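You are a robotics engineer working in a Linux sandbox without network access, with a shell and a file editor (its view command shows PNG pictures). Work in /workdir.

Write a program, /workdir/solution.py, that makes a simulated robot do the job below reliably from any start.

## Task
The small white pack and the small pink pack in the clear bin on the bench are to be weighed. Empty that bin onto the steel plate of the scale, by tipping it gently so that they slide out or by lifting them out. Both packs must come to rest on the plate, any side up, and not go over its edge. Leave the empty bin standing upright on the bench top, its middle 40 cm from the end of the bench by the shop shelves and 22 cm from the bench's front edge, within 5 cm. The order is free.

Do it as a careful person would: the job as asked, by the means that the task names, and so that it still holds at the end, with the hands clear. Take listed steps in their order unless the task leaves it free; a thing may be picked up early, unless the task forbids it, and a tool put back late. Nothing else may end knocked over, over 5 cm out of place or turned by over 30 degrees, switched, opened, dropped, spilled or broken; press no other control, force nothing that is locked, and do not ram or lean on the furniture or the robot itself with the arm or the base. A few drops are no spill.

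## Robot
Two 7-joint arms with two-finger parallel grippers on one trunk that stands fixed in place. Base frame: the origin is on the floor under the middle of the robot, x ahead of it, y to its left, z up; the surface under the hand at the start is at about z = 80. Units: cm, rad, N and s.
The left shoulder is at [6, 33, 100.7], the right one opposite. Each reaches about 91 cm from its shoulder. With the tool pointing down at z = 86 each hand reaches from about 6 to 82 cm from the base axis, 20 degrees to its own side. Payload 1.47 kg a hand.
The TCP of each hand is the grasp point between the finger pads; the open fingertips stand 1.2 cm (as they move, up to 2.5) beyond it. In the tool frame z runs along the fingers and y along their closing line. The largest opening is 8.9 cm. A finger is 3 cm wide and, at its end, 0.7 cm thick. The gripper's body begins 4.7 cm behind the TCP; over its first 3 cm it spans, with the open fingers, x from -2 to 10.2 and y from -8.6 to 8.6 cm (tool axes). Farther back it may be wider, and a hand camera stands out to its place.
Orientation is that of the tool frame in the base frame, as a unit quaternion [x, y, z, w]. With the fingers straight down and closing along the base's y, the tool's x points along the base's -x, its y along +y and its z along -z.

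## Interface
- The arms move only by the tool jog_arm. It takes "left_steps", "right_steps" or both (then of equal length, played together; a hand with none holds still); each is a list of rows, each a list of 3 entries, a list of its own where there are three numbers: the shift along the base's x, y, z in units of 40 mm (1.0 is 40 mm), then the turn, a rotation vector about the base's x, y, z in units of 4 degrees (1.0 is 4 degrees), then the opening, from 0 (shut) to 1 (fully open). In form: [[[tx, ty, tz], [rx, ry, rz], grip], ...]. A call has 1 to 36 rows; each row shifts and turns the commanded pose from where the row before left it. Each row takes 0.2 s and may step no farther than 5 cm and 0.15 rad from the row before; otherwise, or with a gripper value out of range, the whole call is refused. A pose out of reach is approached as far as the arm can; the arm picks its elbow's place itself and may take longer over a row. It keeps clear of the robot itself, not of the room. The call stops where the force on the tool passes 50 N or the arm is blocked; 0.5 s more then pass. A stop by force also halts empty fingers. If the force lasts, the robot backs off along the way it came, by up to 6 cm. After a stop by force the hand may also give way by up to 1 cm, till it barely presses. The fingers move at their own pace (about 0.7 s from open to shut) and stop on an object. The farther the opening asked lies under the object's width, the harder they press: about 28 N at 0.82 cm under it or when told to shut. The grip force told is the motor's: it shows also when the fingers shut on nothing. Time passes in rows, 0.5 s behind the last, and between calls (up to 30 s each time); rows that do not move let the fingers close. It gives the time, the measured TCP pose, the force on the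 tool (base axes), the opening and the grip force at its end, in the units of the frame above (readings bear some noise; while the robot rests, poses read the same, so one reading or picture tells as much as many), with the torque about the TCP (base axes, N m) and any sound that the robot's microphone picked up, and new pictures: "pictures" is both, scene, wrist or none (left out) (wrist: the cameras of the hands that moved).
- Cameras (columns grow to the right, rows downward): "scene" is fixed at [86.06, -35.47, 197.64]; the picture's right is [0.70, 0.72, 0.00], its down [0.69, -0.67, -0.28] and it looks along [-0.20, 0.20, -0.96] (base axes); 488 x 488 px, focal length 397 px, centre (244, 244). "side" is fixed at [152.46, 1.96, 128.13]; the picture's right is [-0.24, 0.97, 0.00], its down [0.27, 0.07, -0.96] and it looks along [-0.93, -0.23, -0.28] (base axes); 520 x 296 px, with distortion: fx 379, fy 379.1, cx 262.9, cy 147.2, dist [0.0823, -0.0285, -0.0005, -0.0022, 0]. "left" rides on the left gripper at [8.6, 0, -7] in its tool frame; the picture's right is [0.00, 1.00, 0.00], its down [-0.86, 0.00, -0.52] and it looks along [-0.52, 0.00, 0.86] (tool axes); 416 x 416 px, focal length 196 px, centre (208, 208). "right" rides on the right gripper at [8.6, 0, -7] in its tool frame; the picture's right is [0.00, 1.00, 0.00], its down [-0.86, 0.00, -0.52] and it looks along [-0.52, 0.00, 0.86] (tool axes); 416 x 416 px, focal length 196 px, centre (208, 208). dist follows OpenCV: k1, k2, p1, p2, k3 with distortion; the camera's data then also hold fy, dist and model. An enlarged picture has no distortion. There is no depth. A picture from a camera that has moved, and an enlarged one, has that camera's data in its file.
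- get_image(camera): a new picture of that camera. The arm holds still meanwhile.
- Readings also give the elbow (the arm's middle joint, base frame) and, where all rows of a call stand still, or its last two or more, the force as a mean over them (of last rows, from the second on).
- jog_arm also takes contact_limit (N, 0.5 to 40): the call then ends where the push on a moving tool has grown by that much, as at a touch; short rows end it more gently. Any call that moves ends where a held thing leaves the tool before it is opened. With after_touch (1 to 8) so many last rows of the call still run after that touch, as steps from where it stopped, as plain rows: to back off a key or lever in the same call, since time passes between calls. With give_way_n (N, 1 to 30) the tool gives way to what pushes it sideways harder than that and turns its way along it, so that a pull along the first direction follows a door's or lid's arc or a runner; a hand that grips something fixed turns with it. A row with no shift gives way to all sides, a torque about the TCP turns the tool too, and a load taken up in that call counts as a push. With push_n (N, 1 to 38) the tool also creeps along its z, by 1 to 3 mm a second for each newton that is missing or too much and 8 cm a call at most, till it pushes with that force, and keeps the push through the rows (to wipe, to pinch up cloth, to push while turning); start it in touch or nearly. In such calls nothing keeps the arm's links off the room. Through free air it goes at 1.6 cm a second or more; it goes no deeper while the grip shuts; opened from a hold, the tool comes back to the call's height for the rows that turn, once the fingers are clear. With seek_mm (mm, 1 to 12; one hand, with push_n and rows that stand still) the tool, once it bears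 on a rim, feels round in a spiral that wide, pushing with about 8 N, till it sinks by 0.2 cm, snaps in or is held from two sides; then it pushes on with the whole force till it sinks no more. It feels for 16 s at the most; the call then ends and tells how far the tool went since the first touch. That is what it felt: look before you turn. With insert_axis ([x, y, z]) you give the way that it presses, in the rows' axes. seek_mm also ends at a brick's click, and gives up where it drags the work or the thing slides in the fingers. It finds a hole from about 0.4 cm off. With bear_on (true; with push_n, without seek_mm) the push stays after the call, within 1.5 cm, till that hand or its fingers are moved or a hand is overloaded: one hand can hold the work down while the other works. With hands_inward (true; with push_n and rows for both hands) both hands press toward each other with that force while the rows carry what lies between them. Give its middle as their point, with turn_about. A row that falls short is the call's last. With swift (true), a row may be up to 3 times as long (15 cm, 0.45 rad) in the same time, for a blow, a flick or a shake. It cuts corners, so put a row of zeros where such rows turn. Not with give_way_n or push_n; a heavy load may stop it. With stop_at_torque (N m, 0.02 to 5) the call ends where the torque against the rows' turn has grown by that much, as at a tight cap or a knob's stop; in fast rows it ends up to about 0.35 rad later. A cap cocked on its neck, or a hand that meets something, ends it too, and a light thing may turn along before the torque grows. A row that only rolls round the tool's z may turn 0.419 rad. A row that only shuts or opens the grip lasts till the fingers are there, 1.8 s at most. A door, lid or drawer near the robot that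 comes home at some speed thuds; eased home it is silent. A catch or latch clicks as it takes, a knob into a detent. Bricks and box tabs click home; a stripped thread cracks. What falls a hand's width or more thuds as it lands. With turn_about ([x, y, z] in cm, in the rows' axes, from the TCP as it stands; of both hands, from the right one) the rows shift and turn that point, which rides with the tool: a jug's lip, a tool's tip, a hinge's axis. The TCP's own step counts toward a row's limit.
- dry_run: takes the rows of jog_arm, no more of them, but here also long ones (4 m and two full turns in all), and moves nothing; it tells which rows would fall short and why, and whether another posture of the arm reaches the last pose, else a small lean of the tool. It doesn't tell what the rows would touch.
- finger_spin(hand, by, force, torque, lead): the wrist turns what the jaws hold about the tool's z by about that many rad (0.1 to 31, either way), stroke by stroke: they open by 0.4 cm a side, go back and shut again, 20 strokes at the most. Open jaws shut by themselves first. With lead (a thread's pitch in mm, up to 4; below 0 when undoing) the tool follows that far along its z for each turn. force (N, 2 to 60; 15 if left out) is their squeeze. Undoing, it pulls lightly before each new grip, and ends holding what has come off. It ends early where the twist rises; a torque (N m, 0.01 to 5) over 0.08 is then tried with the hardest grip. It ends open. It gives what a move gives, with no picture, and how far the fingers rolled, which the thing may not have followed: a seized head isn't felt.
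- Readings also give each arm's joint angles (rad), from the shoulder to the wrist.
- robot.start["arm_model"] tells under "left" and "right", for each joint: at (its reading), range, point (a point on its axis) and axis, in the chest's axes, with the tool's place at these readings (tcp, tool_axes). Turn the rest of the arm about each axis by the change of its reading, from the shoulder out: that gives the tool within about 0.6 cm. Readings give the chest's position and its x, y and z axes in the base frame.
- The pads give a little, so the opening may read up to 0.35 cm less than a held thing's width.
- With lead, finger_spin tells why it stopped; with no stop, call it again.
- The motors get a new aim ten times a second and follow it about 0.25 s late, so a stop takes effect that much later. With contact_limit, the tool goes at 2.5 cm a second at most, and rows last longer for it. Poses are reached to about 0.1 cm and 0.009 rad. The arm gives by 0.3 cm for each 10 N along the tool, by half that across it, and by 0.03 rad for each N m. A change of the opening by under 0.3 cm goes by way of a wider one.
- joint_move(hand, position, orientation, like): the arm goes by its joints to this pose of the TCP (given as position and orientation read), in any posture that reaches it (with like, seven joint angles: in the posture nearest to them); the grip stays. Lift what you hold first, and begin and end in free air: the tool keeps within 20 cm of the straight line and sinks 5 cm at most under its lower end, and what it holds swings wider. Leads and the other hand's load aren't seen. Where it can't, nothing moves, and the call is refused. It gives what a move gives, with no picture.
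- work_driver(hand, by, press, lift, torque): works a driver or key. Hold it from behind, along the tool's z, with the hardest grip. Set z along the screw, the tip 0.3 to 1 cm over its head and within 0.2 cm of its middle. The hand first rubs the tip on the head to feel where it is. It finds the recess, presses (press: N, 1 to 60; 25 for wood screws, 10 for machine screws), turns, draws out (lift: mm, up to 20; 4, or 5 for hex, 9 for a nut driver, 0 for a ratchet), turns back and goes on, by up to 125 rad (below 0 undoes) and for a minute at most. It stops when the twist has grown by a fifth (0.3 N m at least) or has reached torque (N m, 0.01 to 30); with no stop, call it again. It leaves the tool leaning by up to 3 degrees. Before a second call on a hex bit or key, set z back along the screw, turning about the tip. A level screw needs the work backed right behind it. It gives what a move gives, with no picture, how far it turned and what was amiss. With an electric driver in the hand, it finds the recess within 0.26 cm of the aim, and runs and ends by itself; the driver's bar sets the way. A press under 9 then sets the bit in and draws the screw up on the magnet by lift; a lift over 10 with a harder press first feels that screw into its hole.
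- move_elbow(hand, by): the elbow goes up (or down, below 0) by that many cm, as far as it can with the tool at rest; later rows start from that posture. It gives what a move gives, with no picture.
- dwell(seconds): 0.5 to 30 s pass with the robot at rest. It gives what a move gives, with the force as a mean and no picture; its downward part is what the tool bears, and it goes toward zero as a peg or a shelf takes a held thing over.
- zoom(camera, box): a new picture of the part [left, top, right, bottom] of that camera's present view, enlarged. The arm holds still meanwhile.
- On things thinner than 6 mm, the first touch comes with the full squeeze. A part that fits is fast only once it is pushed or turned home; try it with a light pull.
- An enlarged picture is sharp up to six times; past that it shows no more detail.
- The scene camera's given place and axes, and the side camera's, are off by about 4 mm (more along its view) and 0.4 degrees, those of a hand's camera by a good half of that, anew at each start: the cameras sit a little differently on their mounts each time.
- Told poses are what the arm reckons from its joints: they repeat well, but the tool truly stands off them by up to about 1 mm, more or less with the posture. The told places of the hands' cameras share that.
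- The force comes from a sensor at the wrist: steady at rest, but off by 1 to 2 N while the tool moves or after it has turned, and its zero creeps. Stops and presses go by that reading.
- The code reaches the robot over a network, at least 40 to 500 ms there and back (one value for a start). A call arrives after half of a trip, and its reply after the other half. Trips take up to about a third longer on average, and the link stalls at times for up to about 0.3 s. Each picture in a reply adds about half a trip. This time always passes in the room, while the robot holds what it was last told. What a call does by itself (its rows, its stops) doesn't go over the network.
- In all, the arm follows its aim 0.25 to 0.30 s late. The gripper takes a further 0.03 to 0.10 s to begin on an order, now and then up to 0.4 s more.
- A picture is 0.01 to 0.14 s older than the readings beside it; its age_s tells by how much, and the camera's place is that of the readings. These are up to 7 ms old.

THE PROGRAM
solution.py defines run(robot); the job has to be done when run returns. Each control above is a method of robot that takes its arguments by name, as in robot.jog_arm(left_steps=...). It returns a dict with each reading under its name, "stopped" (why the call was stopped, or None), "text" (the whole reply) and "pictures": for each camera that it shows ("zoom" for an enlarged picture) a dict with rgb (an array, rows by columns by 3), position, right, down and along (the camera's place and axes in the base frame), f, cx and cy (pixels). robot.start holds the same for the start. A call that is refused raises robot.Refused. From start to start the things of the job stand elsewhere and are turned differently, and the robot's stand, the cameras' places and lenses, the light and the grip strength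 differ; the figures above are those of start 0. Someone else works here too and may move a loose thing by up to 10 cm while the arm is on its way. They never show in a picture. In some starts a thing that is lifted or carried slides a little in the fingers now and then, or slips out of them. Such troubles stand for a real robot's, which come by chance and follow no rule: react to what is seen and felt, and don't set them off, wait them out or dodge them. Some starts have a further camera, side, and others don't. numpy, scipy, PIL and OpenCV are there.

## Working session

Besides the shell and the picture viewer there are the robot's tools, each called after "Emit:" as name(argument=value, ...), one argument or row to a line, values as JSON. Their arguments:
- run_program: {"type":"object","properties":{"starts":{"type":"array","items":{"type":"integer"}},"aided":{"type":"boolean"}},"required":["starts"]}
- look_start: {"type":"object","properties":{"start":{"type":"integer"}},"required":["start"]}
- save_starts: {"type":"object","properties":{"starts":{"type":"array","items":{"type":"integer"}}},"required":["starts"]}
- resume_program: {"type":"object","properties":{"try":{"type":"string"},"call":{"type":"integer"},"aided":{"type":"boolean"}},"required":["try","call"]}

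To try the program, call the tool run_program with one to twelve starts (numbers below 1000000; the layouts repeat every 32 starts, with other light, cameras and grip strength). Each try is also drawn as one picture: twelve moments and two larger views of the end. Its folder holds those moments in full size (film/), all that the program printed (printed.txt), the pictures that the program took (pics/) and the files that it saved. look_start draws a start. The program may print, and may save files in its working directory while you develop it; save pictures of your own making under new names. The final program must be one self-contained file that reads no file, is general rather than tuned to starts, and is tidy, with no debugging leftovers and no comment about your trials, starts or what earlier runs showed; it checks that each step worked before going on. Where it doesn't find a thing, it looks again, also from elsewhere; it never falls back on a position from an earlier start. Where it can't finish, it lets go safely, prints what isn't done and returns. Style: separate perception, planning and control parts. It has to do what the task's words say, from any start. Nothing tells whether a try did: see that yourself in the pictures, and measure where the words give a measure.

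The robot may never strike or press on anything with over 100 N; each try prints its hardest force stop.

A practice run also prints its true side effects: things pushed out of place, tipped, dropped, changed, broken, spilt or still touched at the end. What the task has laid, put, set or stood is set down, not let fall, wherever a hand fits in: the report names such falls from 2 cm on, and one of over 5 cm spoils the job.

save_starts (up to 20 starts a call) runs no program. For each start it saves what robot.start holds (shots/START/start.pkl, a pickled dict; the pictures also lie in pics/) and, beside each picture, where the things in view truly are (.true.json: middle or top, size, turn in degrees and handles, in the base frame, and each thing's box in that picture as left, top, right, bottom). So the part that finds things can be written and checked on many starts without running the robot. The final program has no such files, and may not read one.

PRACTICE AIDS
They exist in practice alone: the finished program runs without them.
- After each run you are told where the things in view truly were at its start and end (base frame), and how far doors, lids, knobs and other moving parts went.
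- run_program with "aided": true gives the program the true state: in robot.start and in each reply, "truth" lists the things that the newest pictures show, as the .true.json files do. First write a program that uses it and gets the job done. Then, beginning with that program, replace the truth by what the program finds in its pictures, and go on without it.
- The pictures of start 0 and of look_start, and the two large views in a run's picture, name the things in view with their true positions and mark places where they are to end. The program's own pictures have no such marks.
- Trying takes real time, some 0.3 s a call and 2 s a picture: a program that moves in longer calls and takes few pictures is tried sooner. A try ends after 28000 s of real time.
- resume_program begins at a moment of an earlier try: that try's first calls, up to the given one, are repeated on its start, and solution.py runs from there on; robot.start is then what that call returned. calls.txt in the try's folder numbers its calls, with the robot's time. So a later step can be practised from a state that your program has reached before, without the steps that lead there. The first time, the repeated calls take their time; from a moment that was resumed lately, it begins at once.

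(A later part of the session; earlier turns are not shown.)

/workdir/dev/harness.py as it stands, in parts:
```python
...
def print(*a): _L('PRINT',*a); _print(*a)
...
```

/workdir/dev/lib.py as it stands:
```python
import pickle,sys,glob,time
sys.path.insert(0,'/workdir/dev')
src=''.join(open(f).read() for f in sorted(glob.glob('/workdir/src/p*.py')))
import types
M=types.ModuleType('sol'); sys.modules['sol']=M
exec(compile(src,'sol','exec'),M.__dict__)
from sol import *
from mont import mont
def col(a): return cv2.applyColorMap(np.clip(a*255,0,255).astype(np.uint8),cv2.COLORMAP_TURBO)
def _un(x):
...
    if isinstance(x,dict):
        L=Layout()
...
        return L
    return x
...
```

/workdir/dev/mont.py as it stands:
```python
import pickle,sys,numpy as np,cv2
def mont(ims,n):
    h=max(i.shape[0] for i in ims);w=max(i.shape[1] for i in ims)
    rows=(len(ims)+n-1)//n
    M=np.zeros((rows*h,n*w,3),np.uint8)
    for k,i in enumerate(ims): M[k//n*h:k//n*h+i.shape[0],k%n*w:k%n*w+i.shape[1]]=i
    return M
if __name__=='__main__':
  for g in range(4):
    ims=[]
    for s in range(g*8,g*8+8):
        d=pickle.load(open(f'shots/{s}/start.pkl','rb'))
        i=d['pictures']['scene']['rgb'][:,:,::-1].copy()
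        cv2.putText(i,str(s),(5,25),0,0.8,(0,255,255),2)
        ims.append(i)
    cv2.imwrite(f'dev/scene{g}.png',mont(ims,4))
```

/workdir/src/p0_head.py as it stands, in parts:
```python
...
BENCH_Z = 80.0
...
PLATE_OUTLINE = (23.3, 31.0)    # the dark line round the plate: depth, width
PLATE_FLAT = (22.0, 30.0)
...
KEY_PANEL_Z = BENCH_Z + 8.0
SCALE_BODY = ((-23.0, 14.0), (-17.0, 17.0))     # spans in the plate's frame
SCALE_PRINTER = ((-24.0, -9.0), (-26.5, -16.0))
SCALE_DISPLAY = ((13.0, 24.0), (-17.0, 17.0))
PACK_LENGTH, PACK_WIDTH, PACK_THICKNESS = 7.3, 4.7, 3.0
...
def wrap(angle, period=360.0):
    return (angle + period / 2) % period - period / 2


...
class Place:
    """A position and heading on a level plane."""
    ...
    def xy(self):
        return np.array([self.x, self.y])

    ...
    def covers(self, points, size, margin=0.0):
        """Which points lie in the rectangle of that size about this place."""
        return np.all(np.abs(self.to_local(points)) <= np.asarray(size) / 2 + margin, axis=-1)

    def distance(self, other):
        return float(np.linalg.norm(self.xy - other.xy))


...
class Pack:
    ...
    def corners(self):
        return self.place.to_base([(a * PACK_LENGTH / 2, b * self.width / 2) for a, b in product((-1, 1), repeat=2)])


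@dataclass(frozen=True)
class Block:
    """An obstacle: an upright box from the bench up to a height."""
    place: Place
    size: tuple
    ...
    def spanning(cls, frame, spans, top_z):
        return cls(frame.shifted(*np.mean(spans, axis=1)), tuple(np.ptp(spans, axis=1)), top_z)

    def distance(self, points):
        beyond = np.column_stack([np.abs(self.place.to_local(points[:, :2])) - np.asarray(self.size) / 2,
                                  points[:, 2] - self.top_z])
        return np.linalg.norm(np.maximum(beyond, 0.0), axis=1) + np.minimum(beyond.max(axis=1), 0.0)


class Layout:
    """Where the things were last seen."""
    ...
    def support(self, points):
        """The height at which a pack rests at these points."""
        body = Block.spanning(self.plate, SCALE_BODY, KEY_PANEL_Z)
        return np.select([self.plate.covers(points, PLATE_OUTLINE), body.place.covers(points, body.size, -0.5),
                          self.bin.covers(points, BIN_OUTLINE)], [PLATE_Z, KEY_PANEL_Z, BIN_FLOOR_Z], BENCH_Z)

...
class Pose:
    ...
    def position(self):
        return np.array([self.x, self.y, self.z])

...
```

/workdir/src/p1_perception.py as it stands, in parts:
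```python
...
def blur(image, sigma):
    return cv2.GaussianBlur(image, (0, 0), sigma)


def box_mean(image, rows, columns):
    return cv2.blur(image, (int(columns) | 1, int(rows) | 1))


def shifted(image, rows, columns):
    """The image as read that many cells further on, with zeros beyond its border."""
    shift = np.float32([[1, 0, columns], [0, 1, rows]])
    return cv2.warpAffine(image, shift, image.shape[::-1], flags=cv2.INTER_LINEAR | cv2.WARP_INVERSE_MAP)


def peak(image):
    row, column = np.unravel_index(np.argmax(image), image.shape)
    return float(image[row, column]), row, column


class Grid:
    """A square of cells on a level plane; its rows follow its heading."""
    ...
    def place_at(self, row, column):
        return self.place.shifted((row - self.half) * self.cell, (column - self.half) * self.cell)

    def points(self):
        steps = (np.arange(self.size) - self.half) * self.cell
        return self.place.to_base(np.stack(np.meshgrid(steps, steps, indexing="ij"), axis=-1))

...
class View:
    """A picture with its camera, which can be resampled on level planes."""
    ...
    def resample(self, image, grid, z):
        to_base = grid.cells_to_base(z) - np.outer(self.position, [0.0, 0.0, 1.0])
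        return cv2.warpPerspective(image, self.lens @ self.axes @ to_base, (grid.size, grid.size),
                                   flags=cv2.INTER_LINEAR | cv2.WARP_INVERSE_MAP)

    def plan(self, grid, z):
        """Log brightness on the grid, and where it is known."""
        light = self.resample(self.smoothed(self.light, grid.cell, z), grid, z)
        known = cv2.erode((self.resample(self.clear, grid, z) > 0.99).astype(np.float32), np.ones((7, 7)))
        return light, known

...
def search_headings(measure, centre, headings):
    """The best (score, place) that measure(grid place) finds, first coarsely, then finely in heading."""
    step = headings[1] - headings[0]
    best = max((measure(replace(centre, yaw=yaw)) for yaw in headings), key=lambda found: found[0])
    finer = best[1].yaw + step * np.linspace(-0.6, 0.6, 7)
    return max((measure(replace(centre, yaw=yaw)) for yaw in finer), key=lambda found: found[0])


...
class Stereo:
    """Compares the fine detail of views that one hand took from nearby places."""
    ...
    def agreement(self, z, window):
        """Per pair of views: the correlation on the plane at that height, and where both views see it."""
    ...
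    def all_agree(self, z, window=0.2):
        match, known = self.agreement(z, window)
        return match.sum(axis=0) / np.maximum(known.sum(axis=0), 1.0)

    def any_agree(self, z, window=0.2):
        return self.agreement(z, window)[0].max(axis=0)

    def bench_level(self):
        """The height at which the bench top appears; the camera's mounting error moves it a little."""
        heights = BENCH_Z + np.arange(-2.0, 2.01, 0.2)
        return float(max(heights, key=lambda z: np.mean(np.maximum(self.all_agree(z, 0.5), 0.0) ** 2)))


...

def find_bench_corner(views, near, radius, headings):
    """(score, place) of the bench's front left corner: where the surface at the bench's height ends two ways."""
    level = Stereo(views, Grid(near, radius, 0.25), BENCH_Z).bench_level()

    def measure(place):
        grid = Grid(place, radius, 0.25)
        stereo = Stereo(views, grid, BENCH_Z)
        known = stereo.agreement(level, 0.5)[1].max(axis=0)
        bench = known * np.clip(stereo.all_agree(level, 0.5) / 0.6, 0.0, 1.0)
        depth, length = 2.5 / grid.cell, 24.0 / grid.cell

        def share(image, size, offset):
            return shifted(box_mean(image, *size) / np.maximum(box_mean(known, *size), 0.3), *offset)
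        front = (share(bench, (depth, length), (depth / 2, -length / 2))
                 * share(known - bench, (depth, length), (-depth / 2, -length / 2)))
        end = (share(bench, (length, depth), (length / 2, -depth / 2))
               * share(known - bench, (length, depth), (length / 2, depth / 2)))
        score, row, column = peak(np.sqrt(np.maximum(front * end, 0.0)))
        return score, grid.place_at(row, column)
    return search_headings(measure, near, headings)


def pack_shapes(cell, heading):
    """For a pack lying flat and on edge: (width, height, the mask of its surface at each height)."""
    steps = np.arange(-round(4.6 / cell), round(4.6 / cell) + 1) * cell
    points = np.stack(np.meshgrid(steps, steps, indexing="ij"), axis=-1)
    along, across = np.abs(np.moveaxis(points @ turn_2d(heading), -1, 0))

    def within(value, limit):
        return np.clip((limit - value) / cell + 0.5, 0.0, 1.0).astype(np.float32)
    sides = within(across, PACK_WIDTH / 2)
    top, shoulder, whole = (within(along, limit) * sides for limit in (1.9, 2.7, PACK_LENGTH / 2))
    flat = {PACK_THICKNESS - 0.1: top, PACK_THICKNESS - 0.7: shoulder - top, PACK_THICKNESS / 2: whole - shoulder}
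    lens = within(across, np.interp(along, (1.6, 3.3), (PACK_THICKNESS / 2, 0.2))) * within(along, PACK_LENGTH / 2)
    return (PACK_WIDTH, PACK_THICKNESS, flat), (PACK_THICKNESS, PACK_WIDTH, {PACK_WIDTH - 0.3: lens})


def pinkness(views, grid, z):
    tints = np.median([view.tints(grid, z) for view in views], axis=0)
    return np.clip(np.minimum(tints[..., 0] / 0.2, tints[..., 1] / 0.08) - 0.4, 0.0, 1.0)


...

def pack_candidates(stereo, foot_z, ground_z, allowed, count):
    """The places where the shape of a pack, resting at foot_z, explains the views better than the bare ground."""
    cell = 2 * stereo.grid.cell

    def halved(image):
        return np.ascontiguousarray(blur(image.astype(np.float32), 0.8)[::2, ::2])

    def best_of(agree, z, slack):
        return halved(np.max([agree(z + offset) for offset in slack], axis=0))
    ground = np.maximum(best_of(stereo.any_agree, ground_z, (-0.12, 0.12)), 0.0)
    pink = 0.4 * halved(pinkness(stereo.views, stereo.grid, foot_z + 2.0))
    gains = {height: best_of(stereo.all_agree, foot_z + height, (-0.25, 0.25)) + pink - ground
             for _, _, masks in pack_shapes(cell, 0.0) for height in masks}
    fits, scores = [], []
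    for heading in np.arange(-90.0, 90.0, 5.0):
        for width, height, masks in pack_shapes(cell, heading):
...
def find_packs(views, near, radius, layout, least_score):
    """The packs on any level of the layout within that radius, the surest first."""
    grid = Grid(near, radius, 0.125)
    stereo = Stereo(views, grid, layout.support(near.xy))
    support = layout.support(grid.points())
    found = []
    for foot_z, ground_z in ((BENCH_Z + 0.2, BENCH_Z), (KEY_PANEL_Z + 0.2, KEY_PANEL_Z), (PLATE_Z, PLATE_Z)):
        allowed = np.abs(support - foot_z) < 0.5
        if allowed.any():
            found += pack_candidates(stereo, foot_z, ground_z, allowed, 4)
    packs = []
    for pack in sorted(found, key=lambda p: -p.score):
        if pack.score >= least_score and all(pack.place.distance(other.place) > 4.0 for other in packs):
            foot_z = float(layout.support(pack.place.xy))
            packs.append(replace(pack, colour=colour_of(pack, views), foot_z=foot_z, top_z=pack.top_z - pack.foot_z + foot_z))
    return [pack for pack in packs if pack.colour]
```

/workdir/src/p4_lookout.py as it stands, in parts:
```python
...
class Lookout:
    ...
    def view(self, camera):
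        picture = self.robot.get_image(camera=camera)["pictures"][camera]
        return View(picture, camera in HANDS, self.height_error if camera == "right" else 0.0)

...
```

```bash
cd /workdir && cat >> dev/lib.py <<'E'
def _un(x):
    if isinstance(x,tuple) and x and x[0]=='Place': return Place(*x[1:])
    if isinstance(x,dict):
        L=Layout()
        for k,v in x.items(): setattr(L,k,_un(v) if k!='packs' else {})
        return L
    return x
def calls(pattern,name):
    for d in sorted(glob.glob('/workdir/runs/'+pattern)):
        try: C=pickle.load(open(d+'/calls.pkl','rb'))
        except FileNotFoundError: continue
        for i,(n,a,T) in enumerate(C):
            if n==name: yield d.split('/')[-1]+':%d'%i,[View(p,p['on_hand'],p['height_error']) for p in a[0]],[_un(x) for x in a[1:]],T
def bgr(v): return np.clip(v.rgb[:,:,::-1],0,255).astype(np.uint8)
E
cat > dev/v1.py <<'E'
from lib import *
ims=[]
for name,V,a,T in calls('0[01][09]_*','find_packs'):
    if a[2].plate.covers(a[0].xy,PLATE_OUTLINE) and abs(a[0].y-a[2].plate.y-5.5)<2: 
        if ims and ims[-1][0]==name.split(':')[0]: continue
        ims.append((name.split(':')[0],[cv2.resize(bgr(v),(300,300)) for v in V]))
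cv2.imwrite('dev/o.png',mont([i for n,l in ims[:6] for i in l],6)); print([n for n,l in ims])
E
python dev/v1.py
```

```text
['009_start0', '010_start1', '010_start2', '010_start3', '010_start5', '010_start6', '010_start7']
```

View /workdir/dev/o.png

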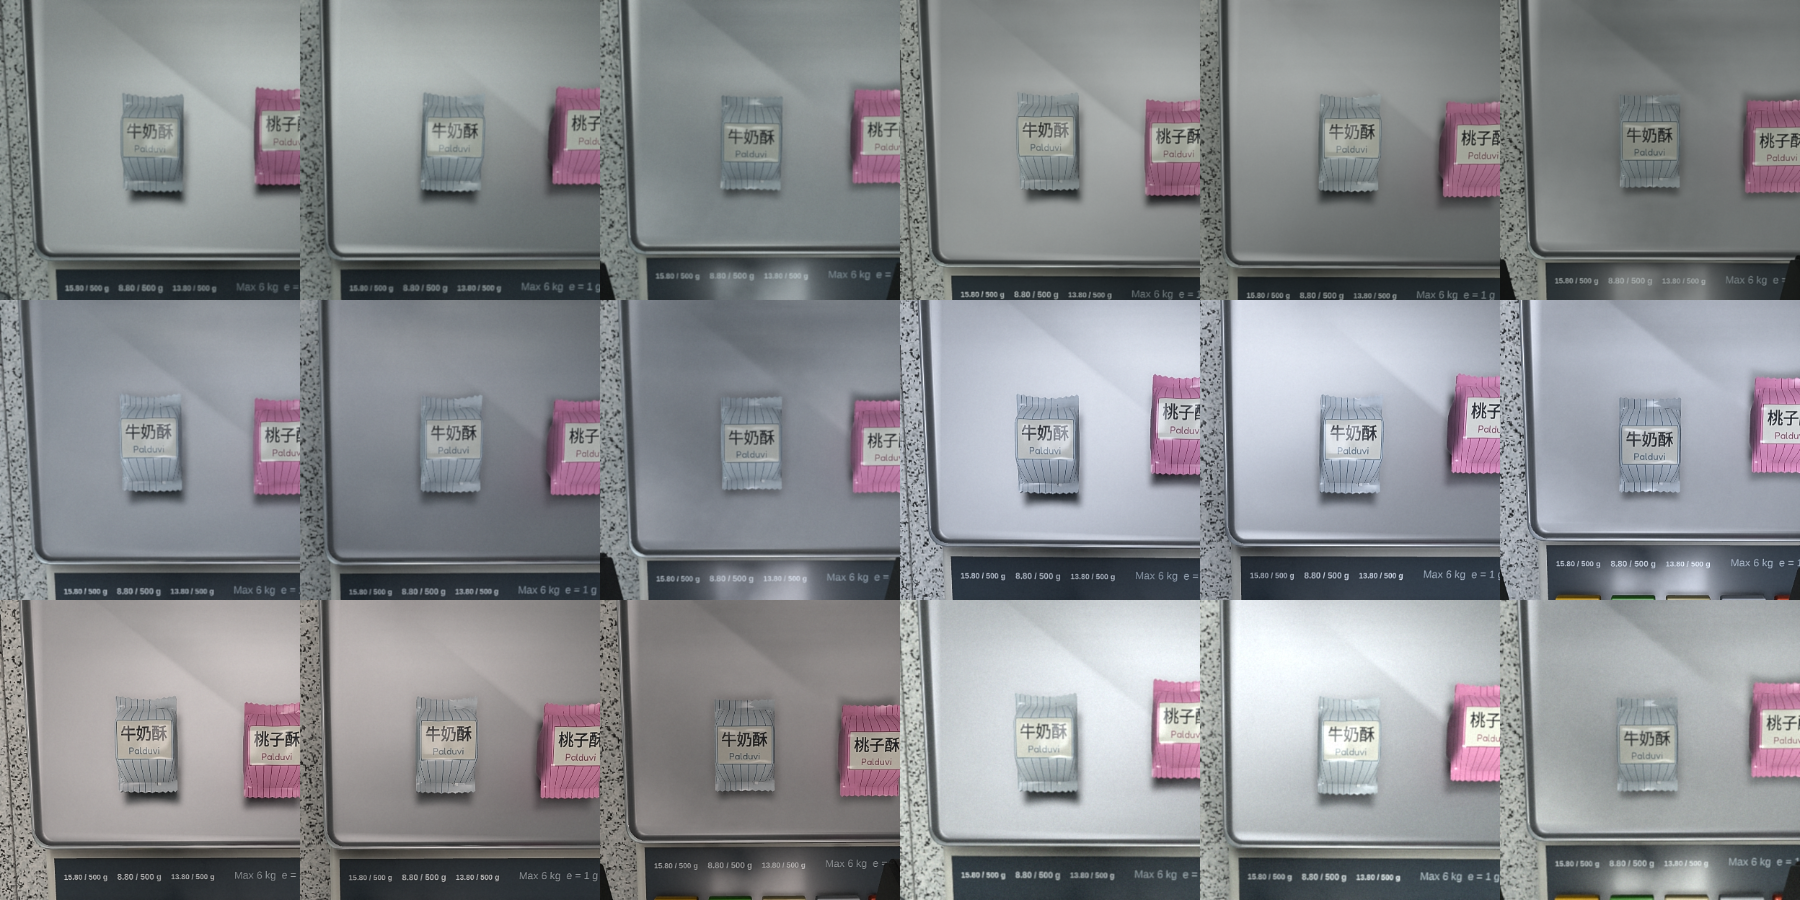

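```bash
cd /workdir && cat > dev/v2.py <<'E'
from lib import *
ims=[]
for name,V,a,T in calls('010_start[1367]','find_bench_corner'):
    near,radius,h=a
    level=Stereo(V,Grid(near,radius,0.25),BENCH_Z).bench_level()
    g=Grid(near,radius,0.25); st=Stereo(V,g,BENCH_Z)
    known=st.agreement(level,0.5)[1].max(axis=0); bench=known*np.clip(st.all_agree(level,0.5)/0.6,0,1)
    l,k=V[0].plan(g,level)
    f=lambda i: cv2.resize(np.ascontiguousarray(i[::-1,::-1]),(360,360))
    ims.append([cv2.resize(bgr(V[0]),(360,360)),f(col(bench*known+0.2*(1-known))),f(cv2.cvtColor(np.clip(np.exp(l)-12,0,255).astype(np.uint8),cv2.COLOR_GRAY2BGR))]); print(name,level)
cv2.imwrite('dev/o.png',mont([l[k] for k in range(3) for l in ims],len(ims)))
E
python dev/v2.py
```

```text
010_start1:0 79.6
010_start1:1 79.4
010_start3:0 80.0
010_start6:0 79.8
010_start7:0 79.6
```

View /workdir/dev/o.png

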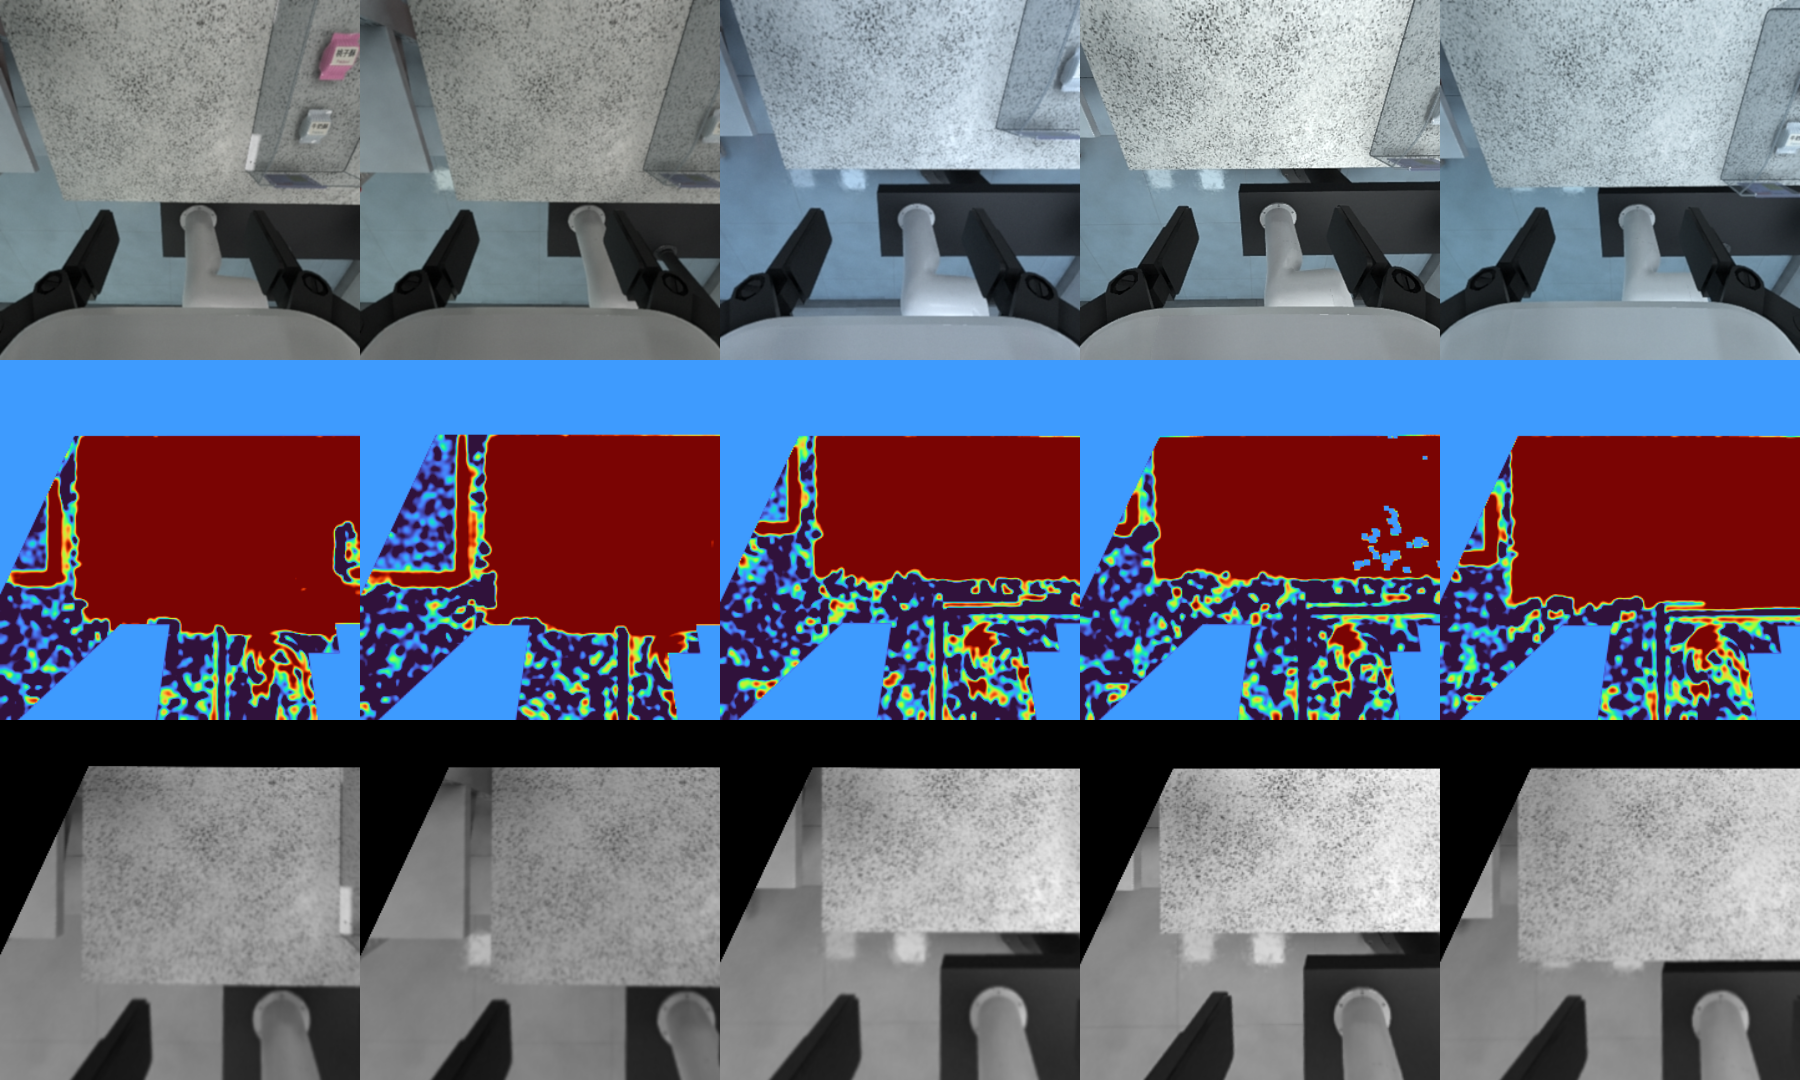

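```bash
cd /workdir && python - <<'E'
p='src/p1_perception.py'; s=open(p).read()
a=s.index('def find_bench_corner'); b=s.index('def pack_shapes')
s=s[:a]+'''def speckle_along(plans, axis, cell):
    """Where two plans show the same changes along that axis; an edge that runs along it shows none."""
    step = np.eye(2)[axis]
    first, second = (shifted(light, *(1.5 * step)) - shifted(light, *(-1.5 * step)) for light, _ in plans)
    window = np.where(step, 4.0 / cell, 1)
    power = np.sqrt(np.maximum(box_mean(first ** 2, *window) * box_mean(second ** 2, *window), 0.0))
    return np.clip(box_mean(first * second, *window) / (power + 0.025 ** 2) / 0.6, 0.0, 1.0)


def find_bench_corner(views, near, radius, headings):
    """(score, place) of the bench's front left corner: where the speckles at the bench's height end two ways."""
    level = Stereo(views, Grid(near, radius, 0.25), BENCH_Z).bench_level()

    def measure(place):
        grid = Grid(place, radius, 0.25)
        plans = [view.plan(grid, level) for view in views]
        known = plans[0][1] * plans[1][1]
        depth, length = 2.5 / grid.cell, 24.0 / grid.cell

        def share(image, size, offset):
            return shifted(box_mean(known * image, *size) / np.maximum(box_mean(known, *size), 0.3), *offset)
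        bench = speckle_along(plans, 1, grid.cell)
        front = (share(bench, (depth, length), (depth / 2, -length / 2))
                 * share(1.0 - bench, (depth, length), (-depth / 2, -length / 2)))
        bench = speckle_along(plans, 0, grid.cell)
        end = (share(bench, (length, depth), (length / 2, -depth / 2))
               * share(1.0 - bench, (length, depth), (length / 2, depth / 2)))
        score, row, column = peak(np.sqrt(np.maximum(front * end, 0.0)))
        return score, grid.place_at(row, column)
    return search_headings(measure, near, headings)


'''+s[b:]
open(p,'w').write(s)
E
cat > dev/e4.py <<'E'
from lib import *
import sys
pat=sys.argv[1] if len(sys.argv)>1 else '*'
def plate_of(name):
    C=pickle.load(open('runs/'+name.split(':')[0]+'/calls.pkl','rb')); t=C[-1][2]['scale platter']; return np.array(t.get('top',t.get('centre'))[:2])
for name,V,a,T in calls(pat,'find_bench_corner'):
    c=plate_of(name)+[-56,113]
    s,p=find_bench_corner(V,*a)
    f,_=find_bench_corner(V,Place(40,45),20,a[2])
    print(name,c,'%.2f'%s,(p.xy-c).round(1),round(p.yaw,1),'false %.2f'%f)
E
python dev/e4.py
```

```text
009_start0:0 [22. 69.] 0.75 [ 0.4 -0.4] -0.6 false 0.28
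010_start1:0 [17. 74.] 0.65 [ 0.5 -0.1] -0.6 false 0.10
010_start1:1 [17. 74.] 0.77 [ 0.1 -0.1] -0.6 false 0.07
010_start2:0 [22. 69.] 0.76 [0. 0.] 0.0 false 0.29
010_start3:0 [27. 69.] 0.74 [0.6 1.1] -1.2 false 0.37
010_start5:0 [27. 69.] 0.73 [0.3 0.1] -1.2 false 0.38
010_start6:0 [27. 74.] 0.75 [0.2 0.2] 0.0 false 0.33
010_start7:0 [22. 74.] 0.71 [-0.1  0.8] -1.2 false 0.23
```

```bash
cd /workdir && python - <<'E'
p='src/p1_perception.py'; s=open(p).read()
s=s.replace('''    def bench_level(self):''','''    def smoothness(self, z):
        """Where at least one view shows no detail at all on the plane at that height."""
        power = [blur(view.resample(grain, self.grid, z)[..., 0] ** 2, 0.3 / self.grid.cell) for view, grain in zip(self.views, self.grains)]
        return np.clip(1.5 - np.min(power, axis=0) / 0.2, 0.0, 1.0)

    def bench_level(self):''')
s=s.replace('''def pack_candidates(stereo, foot_z, ground_z, allowed, count):''','''def pack_candidates(stereo, foot_z, ground_z, allowed, count):''')
open(p,'w').write(s)
E
cat > dev/v3.py <<'E'
from lib import *
ims=[]
for name,V,a,T in calls('010_start[1357]','find_packs'):
    if a[2].plate.covers(a[0].xy,PLATE_OUTLINE) and abs(a[0].y-a[2].plate.y-5.5)<2: 
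        if ims and ims[-1][0]==name.split(':')[0]: continue
        g=Grid(a[0],11,0.125); st=Stereo(V,g,89.1)
        f=lambda i: cv2.resize(np.ascontiguousarray(col(i)[::-1,::-1]),(300,300))
        pw=np.min([blur(v.resample(gr,g,89.1)[...,0]**2,2.4) for v,gr in zip(V,st.grains)],axis=0)
        pw2=np.min([blur(v.resample(gr,g,91.5)[...,0]**2,2.4) for v,gr in zip(V,st.grains)],axis=0)
        ims.append((name.split(':')[0],[f(st.any_agree(89.1)),f(st.all_agree(92.0)),f(st.all_agree(91.4)),f(st.all_agree(90.6)),f(pw),f(pw2)]))
cv2.imwrite('dev/o.png',mont([i for n,l in ims for i in l],6))
E
python dev/v3.py
```

```text
(no output)
```

View /workdir/dev/o.png

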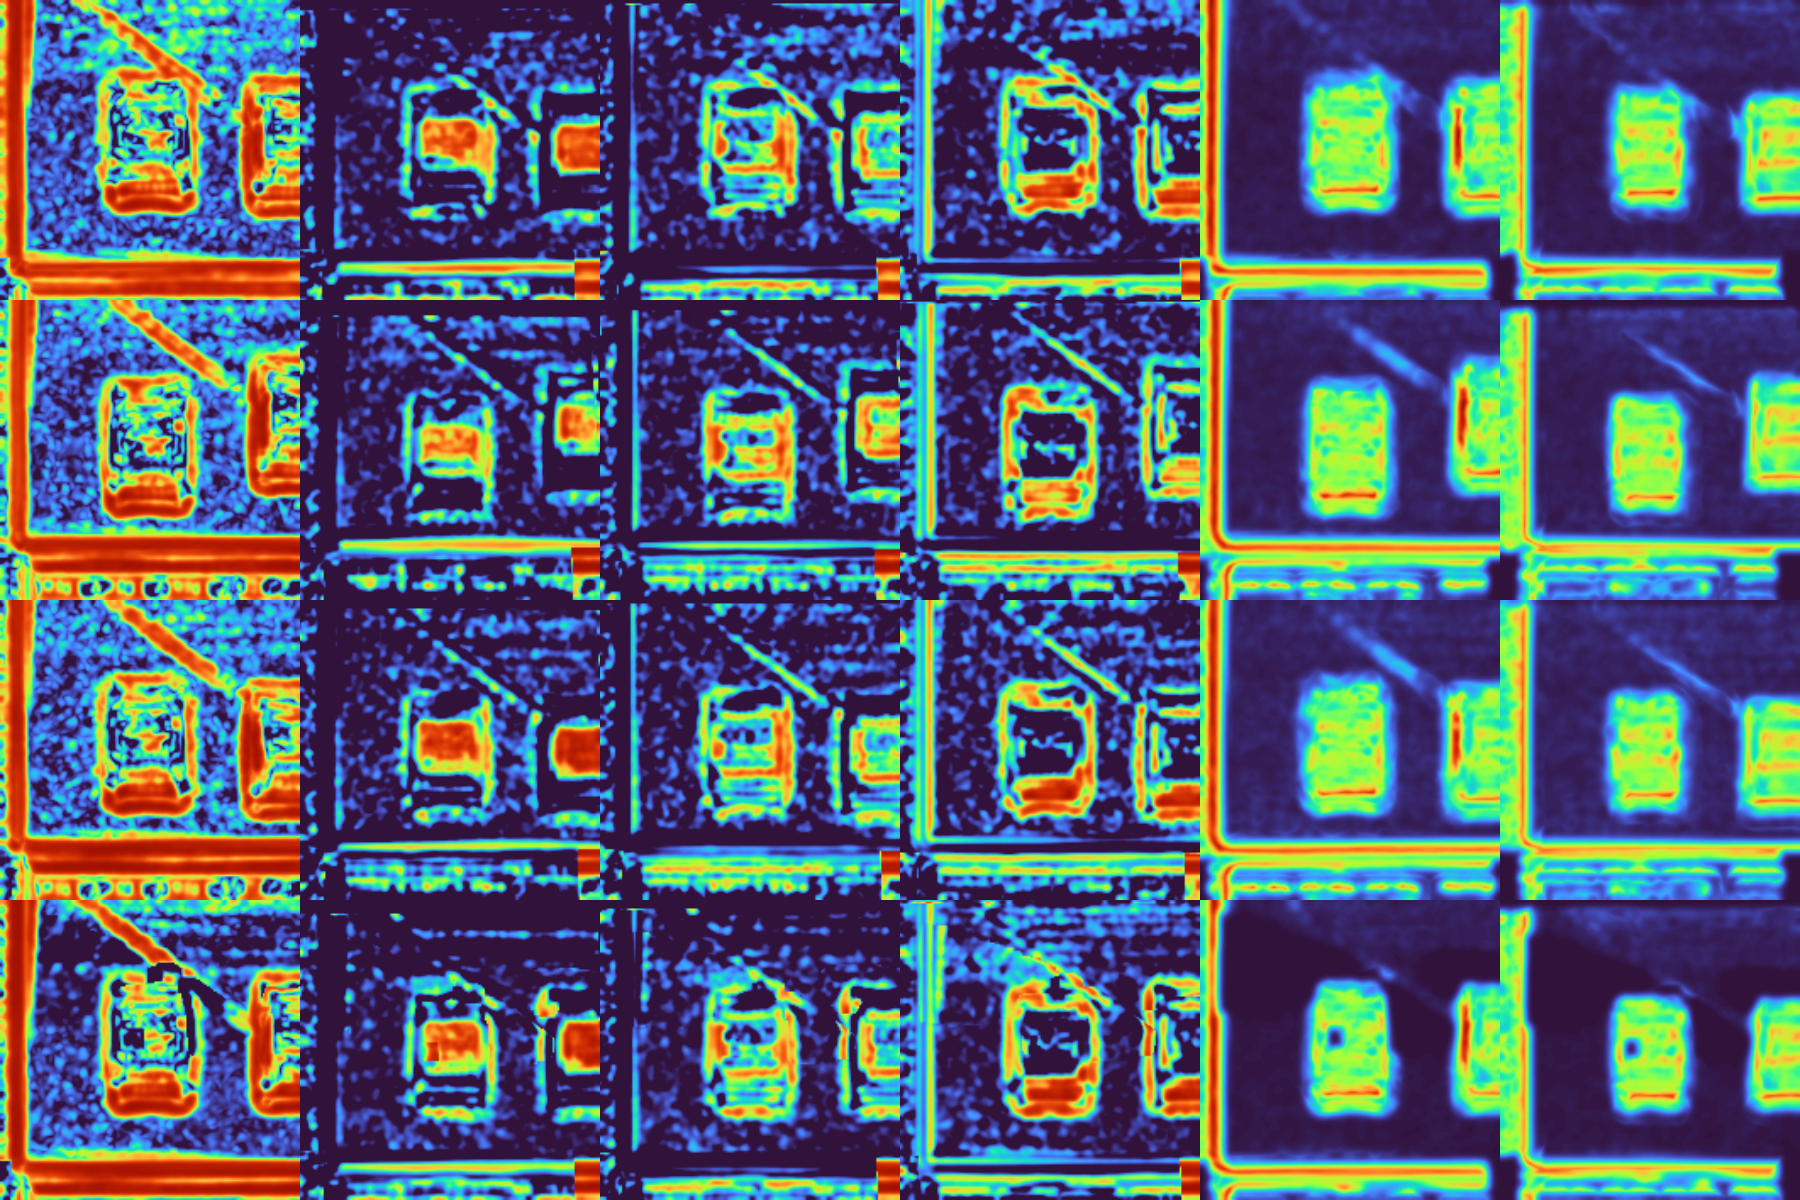

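```bash
cd /workdir && python - <<'E'
p='src/p1_perception.py'; s=open(p).read()
s=s.replace('''def pack_candidates(stereo, foot_z, ground_z, allowed, count):
    """The places where the shape of a pack, resting at foot_z, explains the views better than the bare ground."""''','''def bare_ground(stereo, z, layout):
    """How well the ground at that height explains the views: by a pattern that agrees there, or by having none."""
    pattern = np.maximum(stereo.any_agree(z - 0.12), stereo.any_agree(z + 0.12))
    on_steel = layout.plate.covers(stereo.grid.points(), PLATE_FLAT, -1.0)
    return np.maximum(np.where(on_steel, 0.4, 1.0) * pattern, 0.6 * stereo.smoothness(z + 2.0))


def pack_candidates(stereo, foot_z, ground, allowed, count):
    """The places where the shape of a pack, resting at foot_z, explains the views better than the bare ground."""''')
s=s.replace('''
    def best_of(agree, z, slack):
        return halved(np.max([agree(z + offset) for offset in slack], axis=0))
    ground = np.maximum(best_of(stereo.any_agree, ground_z, (-0.12, 0.12)), 0.0)
    pink = 0.4 * halved(pinkness(stereo.views, stereo.grid, foot_z + 2.0))
    gains = {height: best_of(stereo.all_agree, foot_z + height, (-0.25, 0.25)) + pink - ground
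             for _, _, masks in pack_shapes(cell, 0.0) for height in masks}
''','''    bias = 0.4 * pinkness(stereo.views, stereo.grid, foot_z + 2.0) - ground
    gains = {height: halved(np.maximum(*(stereo.all_agree(foot_z + height + slack) for slack in (-0.25, 0.25))) + bias)
             for _, _, masks in pack_shapes(cell, 0.0) for height in masks}
''')
s=s.replace("pack_candidates(stereo, foot_z, ground_z, allowed, 4)","pack_candidates(stereo, foot_z, bare_ground(stereo, ground_z, layout), allowed, 4)")
open(p,'w').write(s)
p='src/p0_head.py'; s=open(p).read()
s=s.replace('''SCALE_PRINTER =''','''SCALE_KEY_PANEL = ((-22.5, -11.0), (-16.0, 16.0))
SCALE_PRINTER =''')
s=s.replace('''        body = Block.spanning(self.plate, SCALE_BODY, KEY_PANEL_Z)
        return np.select([self.plate.covers(points, PLATE_OUTLINE), body.place.covers(points, body.size, -0.5),''','''        panel = Block.spanning(self.plate, SCALE_KEY_PANEL, KEY_PANEL_Z)
        return np.select([self.plate.covers(points, PLATE_OUTLINE, 1.0), panel.place.covers(points, panel.size),''')
open(p,'w').write(s)
E
cat > dev/e5.py <<'E'
from lib import *
import sys
from collections import defaultdict
pat=sys.argv[1] if len(sys.argv)>1 else '*'
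def sets():
    for name,V,a,T in calls(pat,'find_packs'):
        if 'milk biscuit pack' in T: yield name,V,a[0],a[1],a[2],T
    if pat!='*': return
    for d in sorted(glob.glob('runs/008_*')):
        P=pickle.load(open(d+'/rec.pkl','rb'))
        L=[(t,p,T) for t,c,p,T in P if t in('pack_right','bin_right','plate_right')]; he=None
        for i in range(0,len(L),3):
            T=L[i+2][2]; V=[View(p,True) for t,p,T_ in L[i:i+3]]
            lay=Layout(); lay.plate=Place(*T['scale platter']['top'][:2]); lay.bin=Place(*T['rose cake bin']['centre'][:2])
            c=Place(*V[2].position[:2])
            if he is None: he=Stereo(V,Grid(c,22,.25),80).bench_level()-80
            V=[View(p,True,he) for t,p,T_ in L[i:i+3]]
            yield d[5:]+':%d'%i,V,c,(11 if 'pack' in L[i][0] else 22),lay,T
S=defaultdict(list)
for name,V,near,radius,lay,T in sets():
    F=find_packs(V,near,radius,lay,-0.05); kind='close' if radius<12 else 'wide'
    for c,n in(('white','milk biscuit pack'),('pink','peach biscuit pack')):
        t=T[n]; xy=np.array(t['centre'][:2]); inview=np.abs(xy-near.xy).max()<radius-4
        hit=[p for p in F if np.linalg.norm(p.place.xy-xy)<3]
        lvl='plate' if t['centre'][2]>87 else 'low'
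        if inview:
            if not hit or hit[0].colour!=c: print('MISS',name,kind,c,lvl,[(p.colour,round(p.score,2)) for p in hit],t['centre'],t['tilt']); continue
            p=hit[0]; e=np.linalg.norm(p.place.xy-xy); h=abs(wrap(p.place.yaw-t['yaw']-90,180))
            S[kind,c,lvl].append((p.score,e,h))
            if kind=='close' and (e>0.8 or h>12 or p.score<0.15): print('POOR',name,c,lvl,'%.2f'%p.score,e.round(1),round(h),p.width,t['foot_top_z'])
        F=[p for p in F if p not in hit or (p.colour!=c and not inview and print('WRONGCOL',name,p.colour,round(p.score,2)))]
    for p in F:
        S[kind,'false','plate' if p.foot_z>87 else 'low'].append((p.score,0,0))
        if p.score>(0.02 if kind=='close' else 0.06): print('FALSE',name,kind,p.colour,p.place.xy.round(1),p.foot_z,'%.2f'%p.score)
for k in sorted(S):
    a=np.array(S[k]); print(k,len(a),'score %.2f %.2f %.2f'%(a[:,0].min(),np.median(a[:,0]),a[:,0].max()),'err max %.1f %.0f'%(a[:,1].max(),a[:,2].max()))
E
time python dev/e5.py
```

```text
FALSE 009_start0:13 close pink [ 71.6 -49.6] 89.1 0.05
FALSE 009_start0:20 close pink [ 71.6 -49.8] 89.1 0.06
FALSE 009_start0:20 close white [ 79.6 -49.8] 89.1 0.02
FALSE 010_start1:14 close pink [ 66.6 -44.6] 89.1 0.07
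FALSE 010_start1:21 close pink [ 66.8 -45.1] 89.1 0.09
POOR 010_start2:13 white plate 0.49 0.8 5 4.7 [89.1, 92.1]
FALSE 010_start2:13 close pink [ 71.4 -49.8] 89.1 0.07
POOR 010_start2:20 white plate 0.49 0.8 0 4.7 [89.1, 92.1]
FALSE 010_start2:20 close pink [ 71.4 -50. ] 89.1 0.09
FALSE 010_start3:13 close pink [ 76.2 -49.4] 89.1 0.03
FALSE 010_start3:13 close white [ 84.2 -49.4] 89.1 0.03
FALSE 010_start3:20 close pink [ 76.2 -49.4] 89.1 0.05
FALSE 010_start5:13 close pink [ 74.5 -49.3] 89.1 0.08
FALSE 010_start5:20 close pink [ 74.7 -49.5] 89.1 0.10
FALSE 010_start6:13 close pink [ 75.7 -44.2] 89.1 0.08
FALSE 010_start6:20 close pink [ 75.7 -44.2] 89.1 0.09
FALSE 010_start7:13 close pink [ 71.5 -44.5] 89.1 0.08
FALSE 010_start7:20 close pink [ 71.5 -44.7] 89.1 0.08
POOR 008_start101:12 white low 0.07 0.3 13 3.0 [80.4, 85.1]
FALSE 008_start54:21 close white [ 70.8 -47.9] 89.1 0.06
FALSE 008_start54:24 wide pink [ 70.5 -48.6] 89.1 0.13
('close', 'false', 'low') 6 score -0.05 -0.05 -0.04 err max 0.0 0
('close', 'false', 'plate') 46 score -0.04 0.01 0.10 err max 0.0 0
('close', 'pink', 'low') 9 score 0.41 0.45 0.63 err max 0.5 3
('close', 'pink', 'plate') 16 score 0.59 0.64 0.70 err max 0.5 2
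('close', 'white', 'low') 11 score 0.07 0.24 0.29 err max 0.6 13
('close', 'white', 'plate') 16 score 0.39 0.45 0.50 err max 0.8 10
('wide', 'false', 'low') 4 score -0.05 -0.01 0.03 err max 0.0 0
('wide', 'false', 'plate') 3 score -0.04 -0.00 0.13 err max 0.0 0
('wide', 'pink', 'low') 11 score 0.29 0.34 0.37 err max 0.5 3
('wide', 'pink', 'plate') 2 score 0.63 0.66 0.70 err max 0.5 4
('wide', 'white', 'low') 13 score 0.01 0.18 0.26 err max 0.6 2
('wide', 'white', 'plate') 2 score 0.38 0.39 0.41 err max 0.3 6
real	1m5.090s
user	1m5.363s
sys	0m1.247s
```

```bash
cd /workdir && python - <<'E'
p='src/p1_perception.py'; s=open(p).read()
s=s.replace("np.where(on_steel, 0.4, 1.0) * pattern, 0.6","np.where(on_steel, 0.2 + 0.3 * pattern, pattern), 0.6")
s=s.replace("all(pack.place.distance(other.place) > 4.0 for other in packs)","not any(map(pack.overlaps, packs))")
open(p,'w').write(s)
p='src/p0_head.py'; s=open(p).read()
s=s.replace('''for a, b in product((-1, 1), repeat=2)])

''','''for a, b in product((-1, 1), repeat=2)])

    def overlaps(self, other):
        core = np.vstack([self.place.xy, 0.6 * self.corners + 0.4 * self.place.xy])
        return bool(other.place.covers(core, (PACK_LENGTH, other.width)).any())

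''',1)
open(p,'w').write(s)
E
cat > dev/e6.py <<'E'
from lib import *
import sys, sol
pat=sys.argv[1] if len(sys.argv)>1 else '*'
# best false score: blank the peak near the truth
def masked(find,V,a,xy):
    G=sol.Grid; last=[]
    class G2(G):
        def __init__(s,*k): G.__init__(s,*k); last[:]=[s]
    pk=sol.peak
    def p2(img):
        img=img.copy(); img[np.linalg.norm(last[0].points()-xy,axis=-1)<4]=-1; return pk(img)
    sol.Grid,sol.peak=G2,p2
    try: return find(V,*a)
    finally: sol.Grid,sol.peak=G,pk
from collections import defaultdict
S=defaultdict(list)
for fn,key in(('find_plate','scale platter'),('find_bin','rose cake bin')):
    seen=defaultdict(int)
    for name,V,a,T in calls(pat,fn):
        if key not in T: continue
        run=name.split(':')[0]; k=seen[run]; seen[run]+=1
        if k>(2 if fn=='find_plate' else 9): continue
        xy=np.array(T[key].get('top',T[key].get('centre'))[:2]); f=getattr(sol,fn)
        s,p=f(V,*a); fs,fp=masked(f,V,a,xy)
        S[fn,k,len(V)].append('%.2f/%.2f'%(s,fs))
for k in S: print(k,*S[k])
E
time python dev/e6.py
```

```text
('find_plate', 0, 1) 0.66/0.27 0.42/0.24 0.72/0.28 0.68/0.15 0.51/0.16 0.66/0.26 0.69/0.27
('find_plate', 1, 1) 0.40/0.17 0.61/0.21 0.46/0.19 0.48/0.23 0.86/0.26 0.38/0.18 0.61/0.27
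('find_plate', 2, 1) 0.46/0.28 0.81/0.33 0.67/0.30 0.80/0.34 0.88/0.20 0.79/0.24 0.79/0.40
('find_bin', 0, 1) 0.91/0.59 0.91/0.45 0.84/0.48 0.79/0.47 0.89/0.48 0.63/0.37 0.89/0.52
('find_bin', 1, 4) 0.86/0.46 0.81/0.46 0.82/0.45 0.80/0.46 0.83/0.51 0.87/0.36 0.89/0.47
('find_bin', 2, 1) 0.84/0.40 0.85/0.42 0.80/0.39 0.85/0.40 0.89/0.45 0.84/0.41 0.84/0.43
('find_bin', 3, 1) 0.79/0.37 0.80/0.40 0.80/0.57 0.86/0.40 0.85/0.45 0.79/0.38 0.84/0.44
('find_bin', 4, 1) 0.79/0.37 0.72/0.45 0.72/0.55 0.73/0.43 0.83/0.51 0.80/0.40 0.81/0.43
('find_bin', 5, 2) 0.79/0.34 0.73/0.35 0.60/0.40 0.59/0.38 0.61/0.38 0.41/0.22 0.64/0.25
('find_bin', 6, 1) 0.89/0.50 0.98/0.47 0.95/0.43 0.95/0.48 0.89/0.41 0.78/0.55 0.85/0.46
('find_bin', 7, 1) 0.89/0.49 0.98/0.48 0.93/0.41 0.92/0.43 0.89/0.42 0.77/0.57 0.84/0.49
real	2m49.736s
user	4m30.187s
sys	0m12.238s
```

```bash
cd /workdir && cat > dev/joints.py <<'E'
import sys,re,glob,numpy as np
for d in sorted(glob.glob('runs/'+sys.argv[1])):
    J={'l':[],'r':[]}
    for l in open(d+'/log.txt'):
        for h,j in re.findall(r"\('(.)', \d+, \[.*?\], .*?, \[.*?\], (\[.*?\])\)",l): J[h].append(eval(j))
    print(d,*[(h,np.min(v,0).tolist(),np.max(v,0).tolist()) for h,v in J.items() if h=='r'])
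E
python dev/joints.py '010*'; sed -n 62,85p runs/010_start7/log.txt | cut -c1-170
```

```text
runs/010_start1 ('r', [-2.5, -0.7, -0.5, 1.2, -1.0, 0.6, -0.3], [1.0, 0.8, 2.7, 2.3, 0.5, 1.5, 1.6])
runs/010_start2 ('r', [-2.7, -1.0, -0.6, 1.1, -0.7, 0.6, -0.5], [1.1, 0.7, 2.2, 2.5, 0.8, 1.4, 1.4])
runs/010_start3 ('r', [-2.8, -1.0, -0.3, 0.9, -0.7, 0.7, -0.5], [0.9, 0.9, 2.2, 2.4, 0.8, 1.4, 1.3])
runs/010_start5 ('r', [-2.8, -1.0, -0.4, 0.8, -0.7, 0.7, -0.5], [1.0, 0.9, 2.2, 2.4, 0.9, 1.4, 1.3])
runs/010_start6 ('r', [-2.7, -1.1, -0.3, 0.8, -0.7, 0.6, -0.4], [1.0, 0.9, 2.2, 2.6, 0.8, 1.4, 1.3])
runs/010_start7 ('r', [-2.5, -1.4, -0.4, 1.1, -0.7, 0.6, -0.6], [1.0, 0.8, 2.0, 2.6, 1.1, 1.5, 1.4])
45 jog_arm 88.8  ('r', 5, [29.92, -2.01, 99.97], 8.9, [0.1, 0.8, 0.2], [-0.3, -1.2, 1.1, 2.4, 0.8, 1.2, 0.3])
46 zoom {'camera': 'right', 'box': [124.8, 98.6, 291.2, 264.9]}
47 get_image {'camera': 'right'}
  * find_bin [0.84, (41.3,-1.9,-0.6)] 0.4s
  * find_packs [white(35.5,-1.7,0.0) w4.7 z80.4 s0.25] 0.3s
  * plan_grasp G[P(35.3,-1.7,83.3,0,15) span 4.7 open 7.7] 0.6s
  * plan_set_down P(75.3,-33.5,92.0,-0,15) 0.0s
48 jog_arm 92.7  ('r', 4, [35.19, -1.67, 98.45], 7.68, [-0.1, 0.7, 0.2], [-0.6, -1.0, 1.2, 2.3, 0.8, 1.2, 0.2])
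49 jog_arm 100.7 {'contact_limit': 6.0} ('r', 36, [35.24, -1.68, 84.41], 7.68, [0.0, 0.1, -0.4], [-0.7, -1.0, 1.5, 2.4, 1.1, 0.9, 0.1])
50 jog_arm 102.4 {'contact_limit': 6.0} ('r', 4, [35.26, -1.69, 83.23], 7.68, [0.4, -0.2, -0.1], [-0.7, -1.0, 1.6, 2.4, 1.1, 0.9, 0.1])
51 jog_arm 104.3  ('r', 1, [35.26, -1.69, 83.24], 4.77, [-0.3, 0.1, 0.0], [-0.7, -1.0, 1.6, 2.4, 1.1, 0.9, 0.1])
  TRUTH [('milk', [35.6, -1.7, 81.9], -90.0, 90)]
52 jog_arm 106.5  ('r', 7, [35.18, -1.65, 94.51], 4.77, [0.3, -0.3, -0.4], [-0.6, -1.0, 1.2, 2.3, 0.9, 1.1, 0.2])
  TRUTH [('milk', [35.6, -1.7, 93.1], -90.0, 90)]
53 jog_arm 112.4  ('r', 25, [75.39, -33.41, 94.32], 4.77, [0.0, 0.3, -0.6], [-2.5, -0.9, 2.0, 1.3, 0.9, 1.2, -0.4])
  TRUTH [('milk', [75.8, -33.4, 93.0], -90.0, 90)]
54 jog_arm 115.2 {'contact_limit': 3.0} ('r', 10, [75.49, -33.53, 91.94], 4.77, [0.4, -0.1, 1.2], [-2.5, -1.0, 2.0, 1.3, 1.0, 1.1, -0.5])
     >> stopped in row 10 (right hand): the force on the tool changed by as much as was asked; the commanded pose now lies on the row's line, as far along as the tool got
  TRUTH [('milk', [75.8, -33.5, 90.6], -90.0, 90)]
55 jog_arm 116.4  ('r', 1, [75.49, -33.54, 91.93], 6.72, [0.4, -0.3, 0.3], [-2.5, -1.0, 2.0, 1.3, 1.0, 1.1, -0.5])
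56 jog_arm 118.3  ('r', 5, [75.44, -33.5, 98.42], 6.72, [0.0, -0.6, 0.1], [-2.5, -0.9, 2.0, 1.2, 0.9, 1.3, -0.4])
57 jog_arm 120.5  ('r', 7, [61.67, -37.96, 109.07], 8.9, [0.4, -0.4, 0.3], [-1.7, -0.5, 1.3, 1.9, 0.8, 1.1, -0.6])
58 zoom {'camera': 'right', 'box': [90.1, 38.3, 261.6, 209.8]}
59 jog_arm 122.9  ('r', 5, [61.75, -28.95, 109.18], 8.9, [-0.1, -0.2, -0.3], [-1.6, -0.6, 1.3, 1.9, 0.8, 1.1, -0.4])
```

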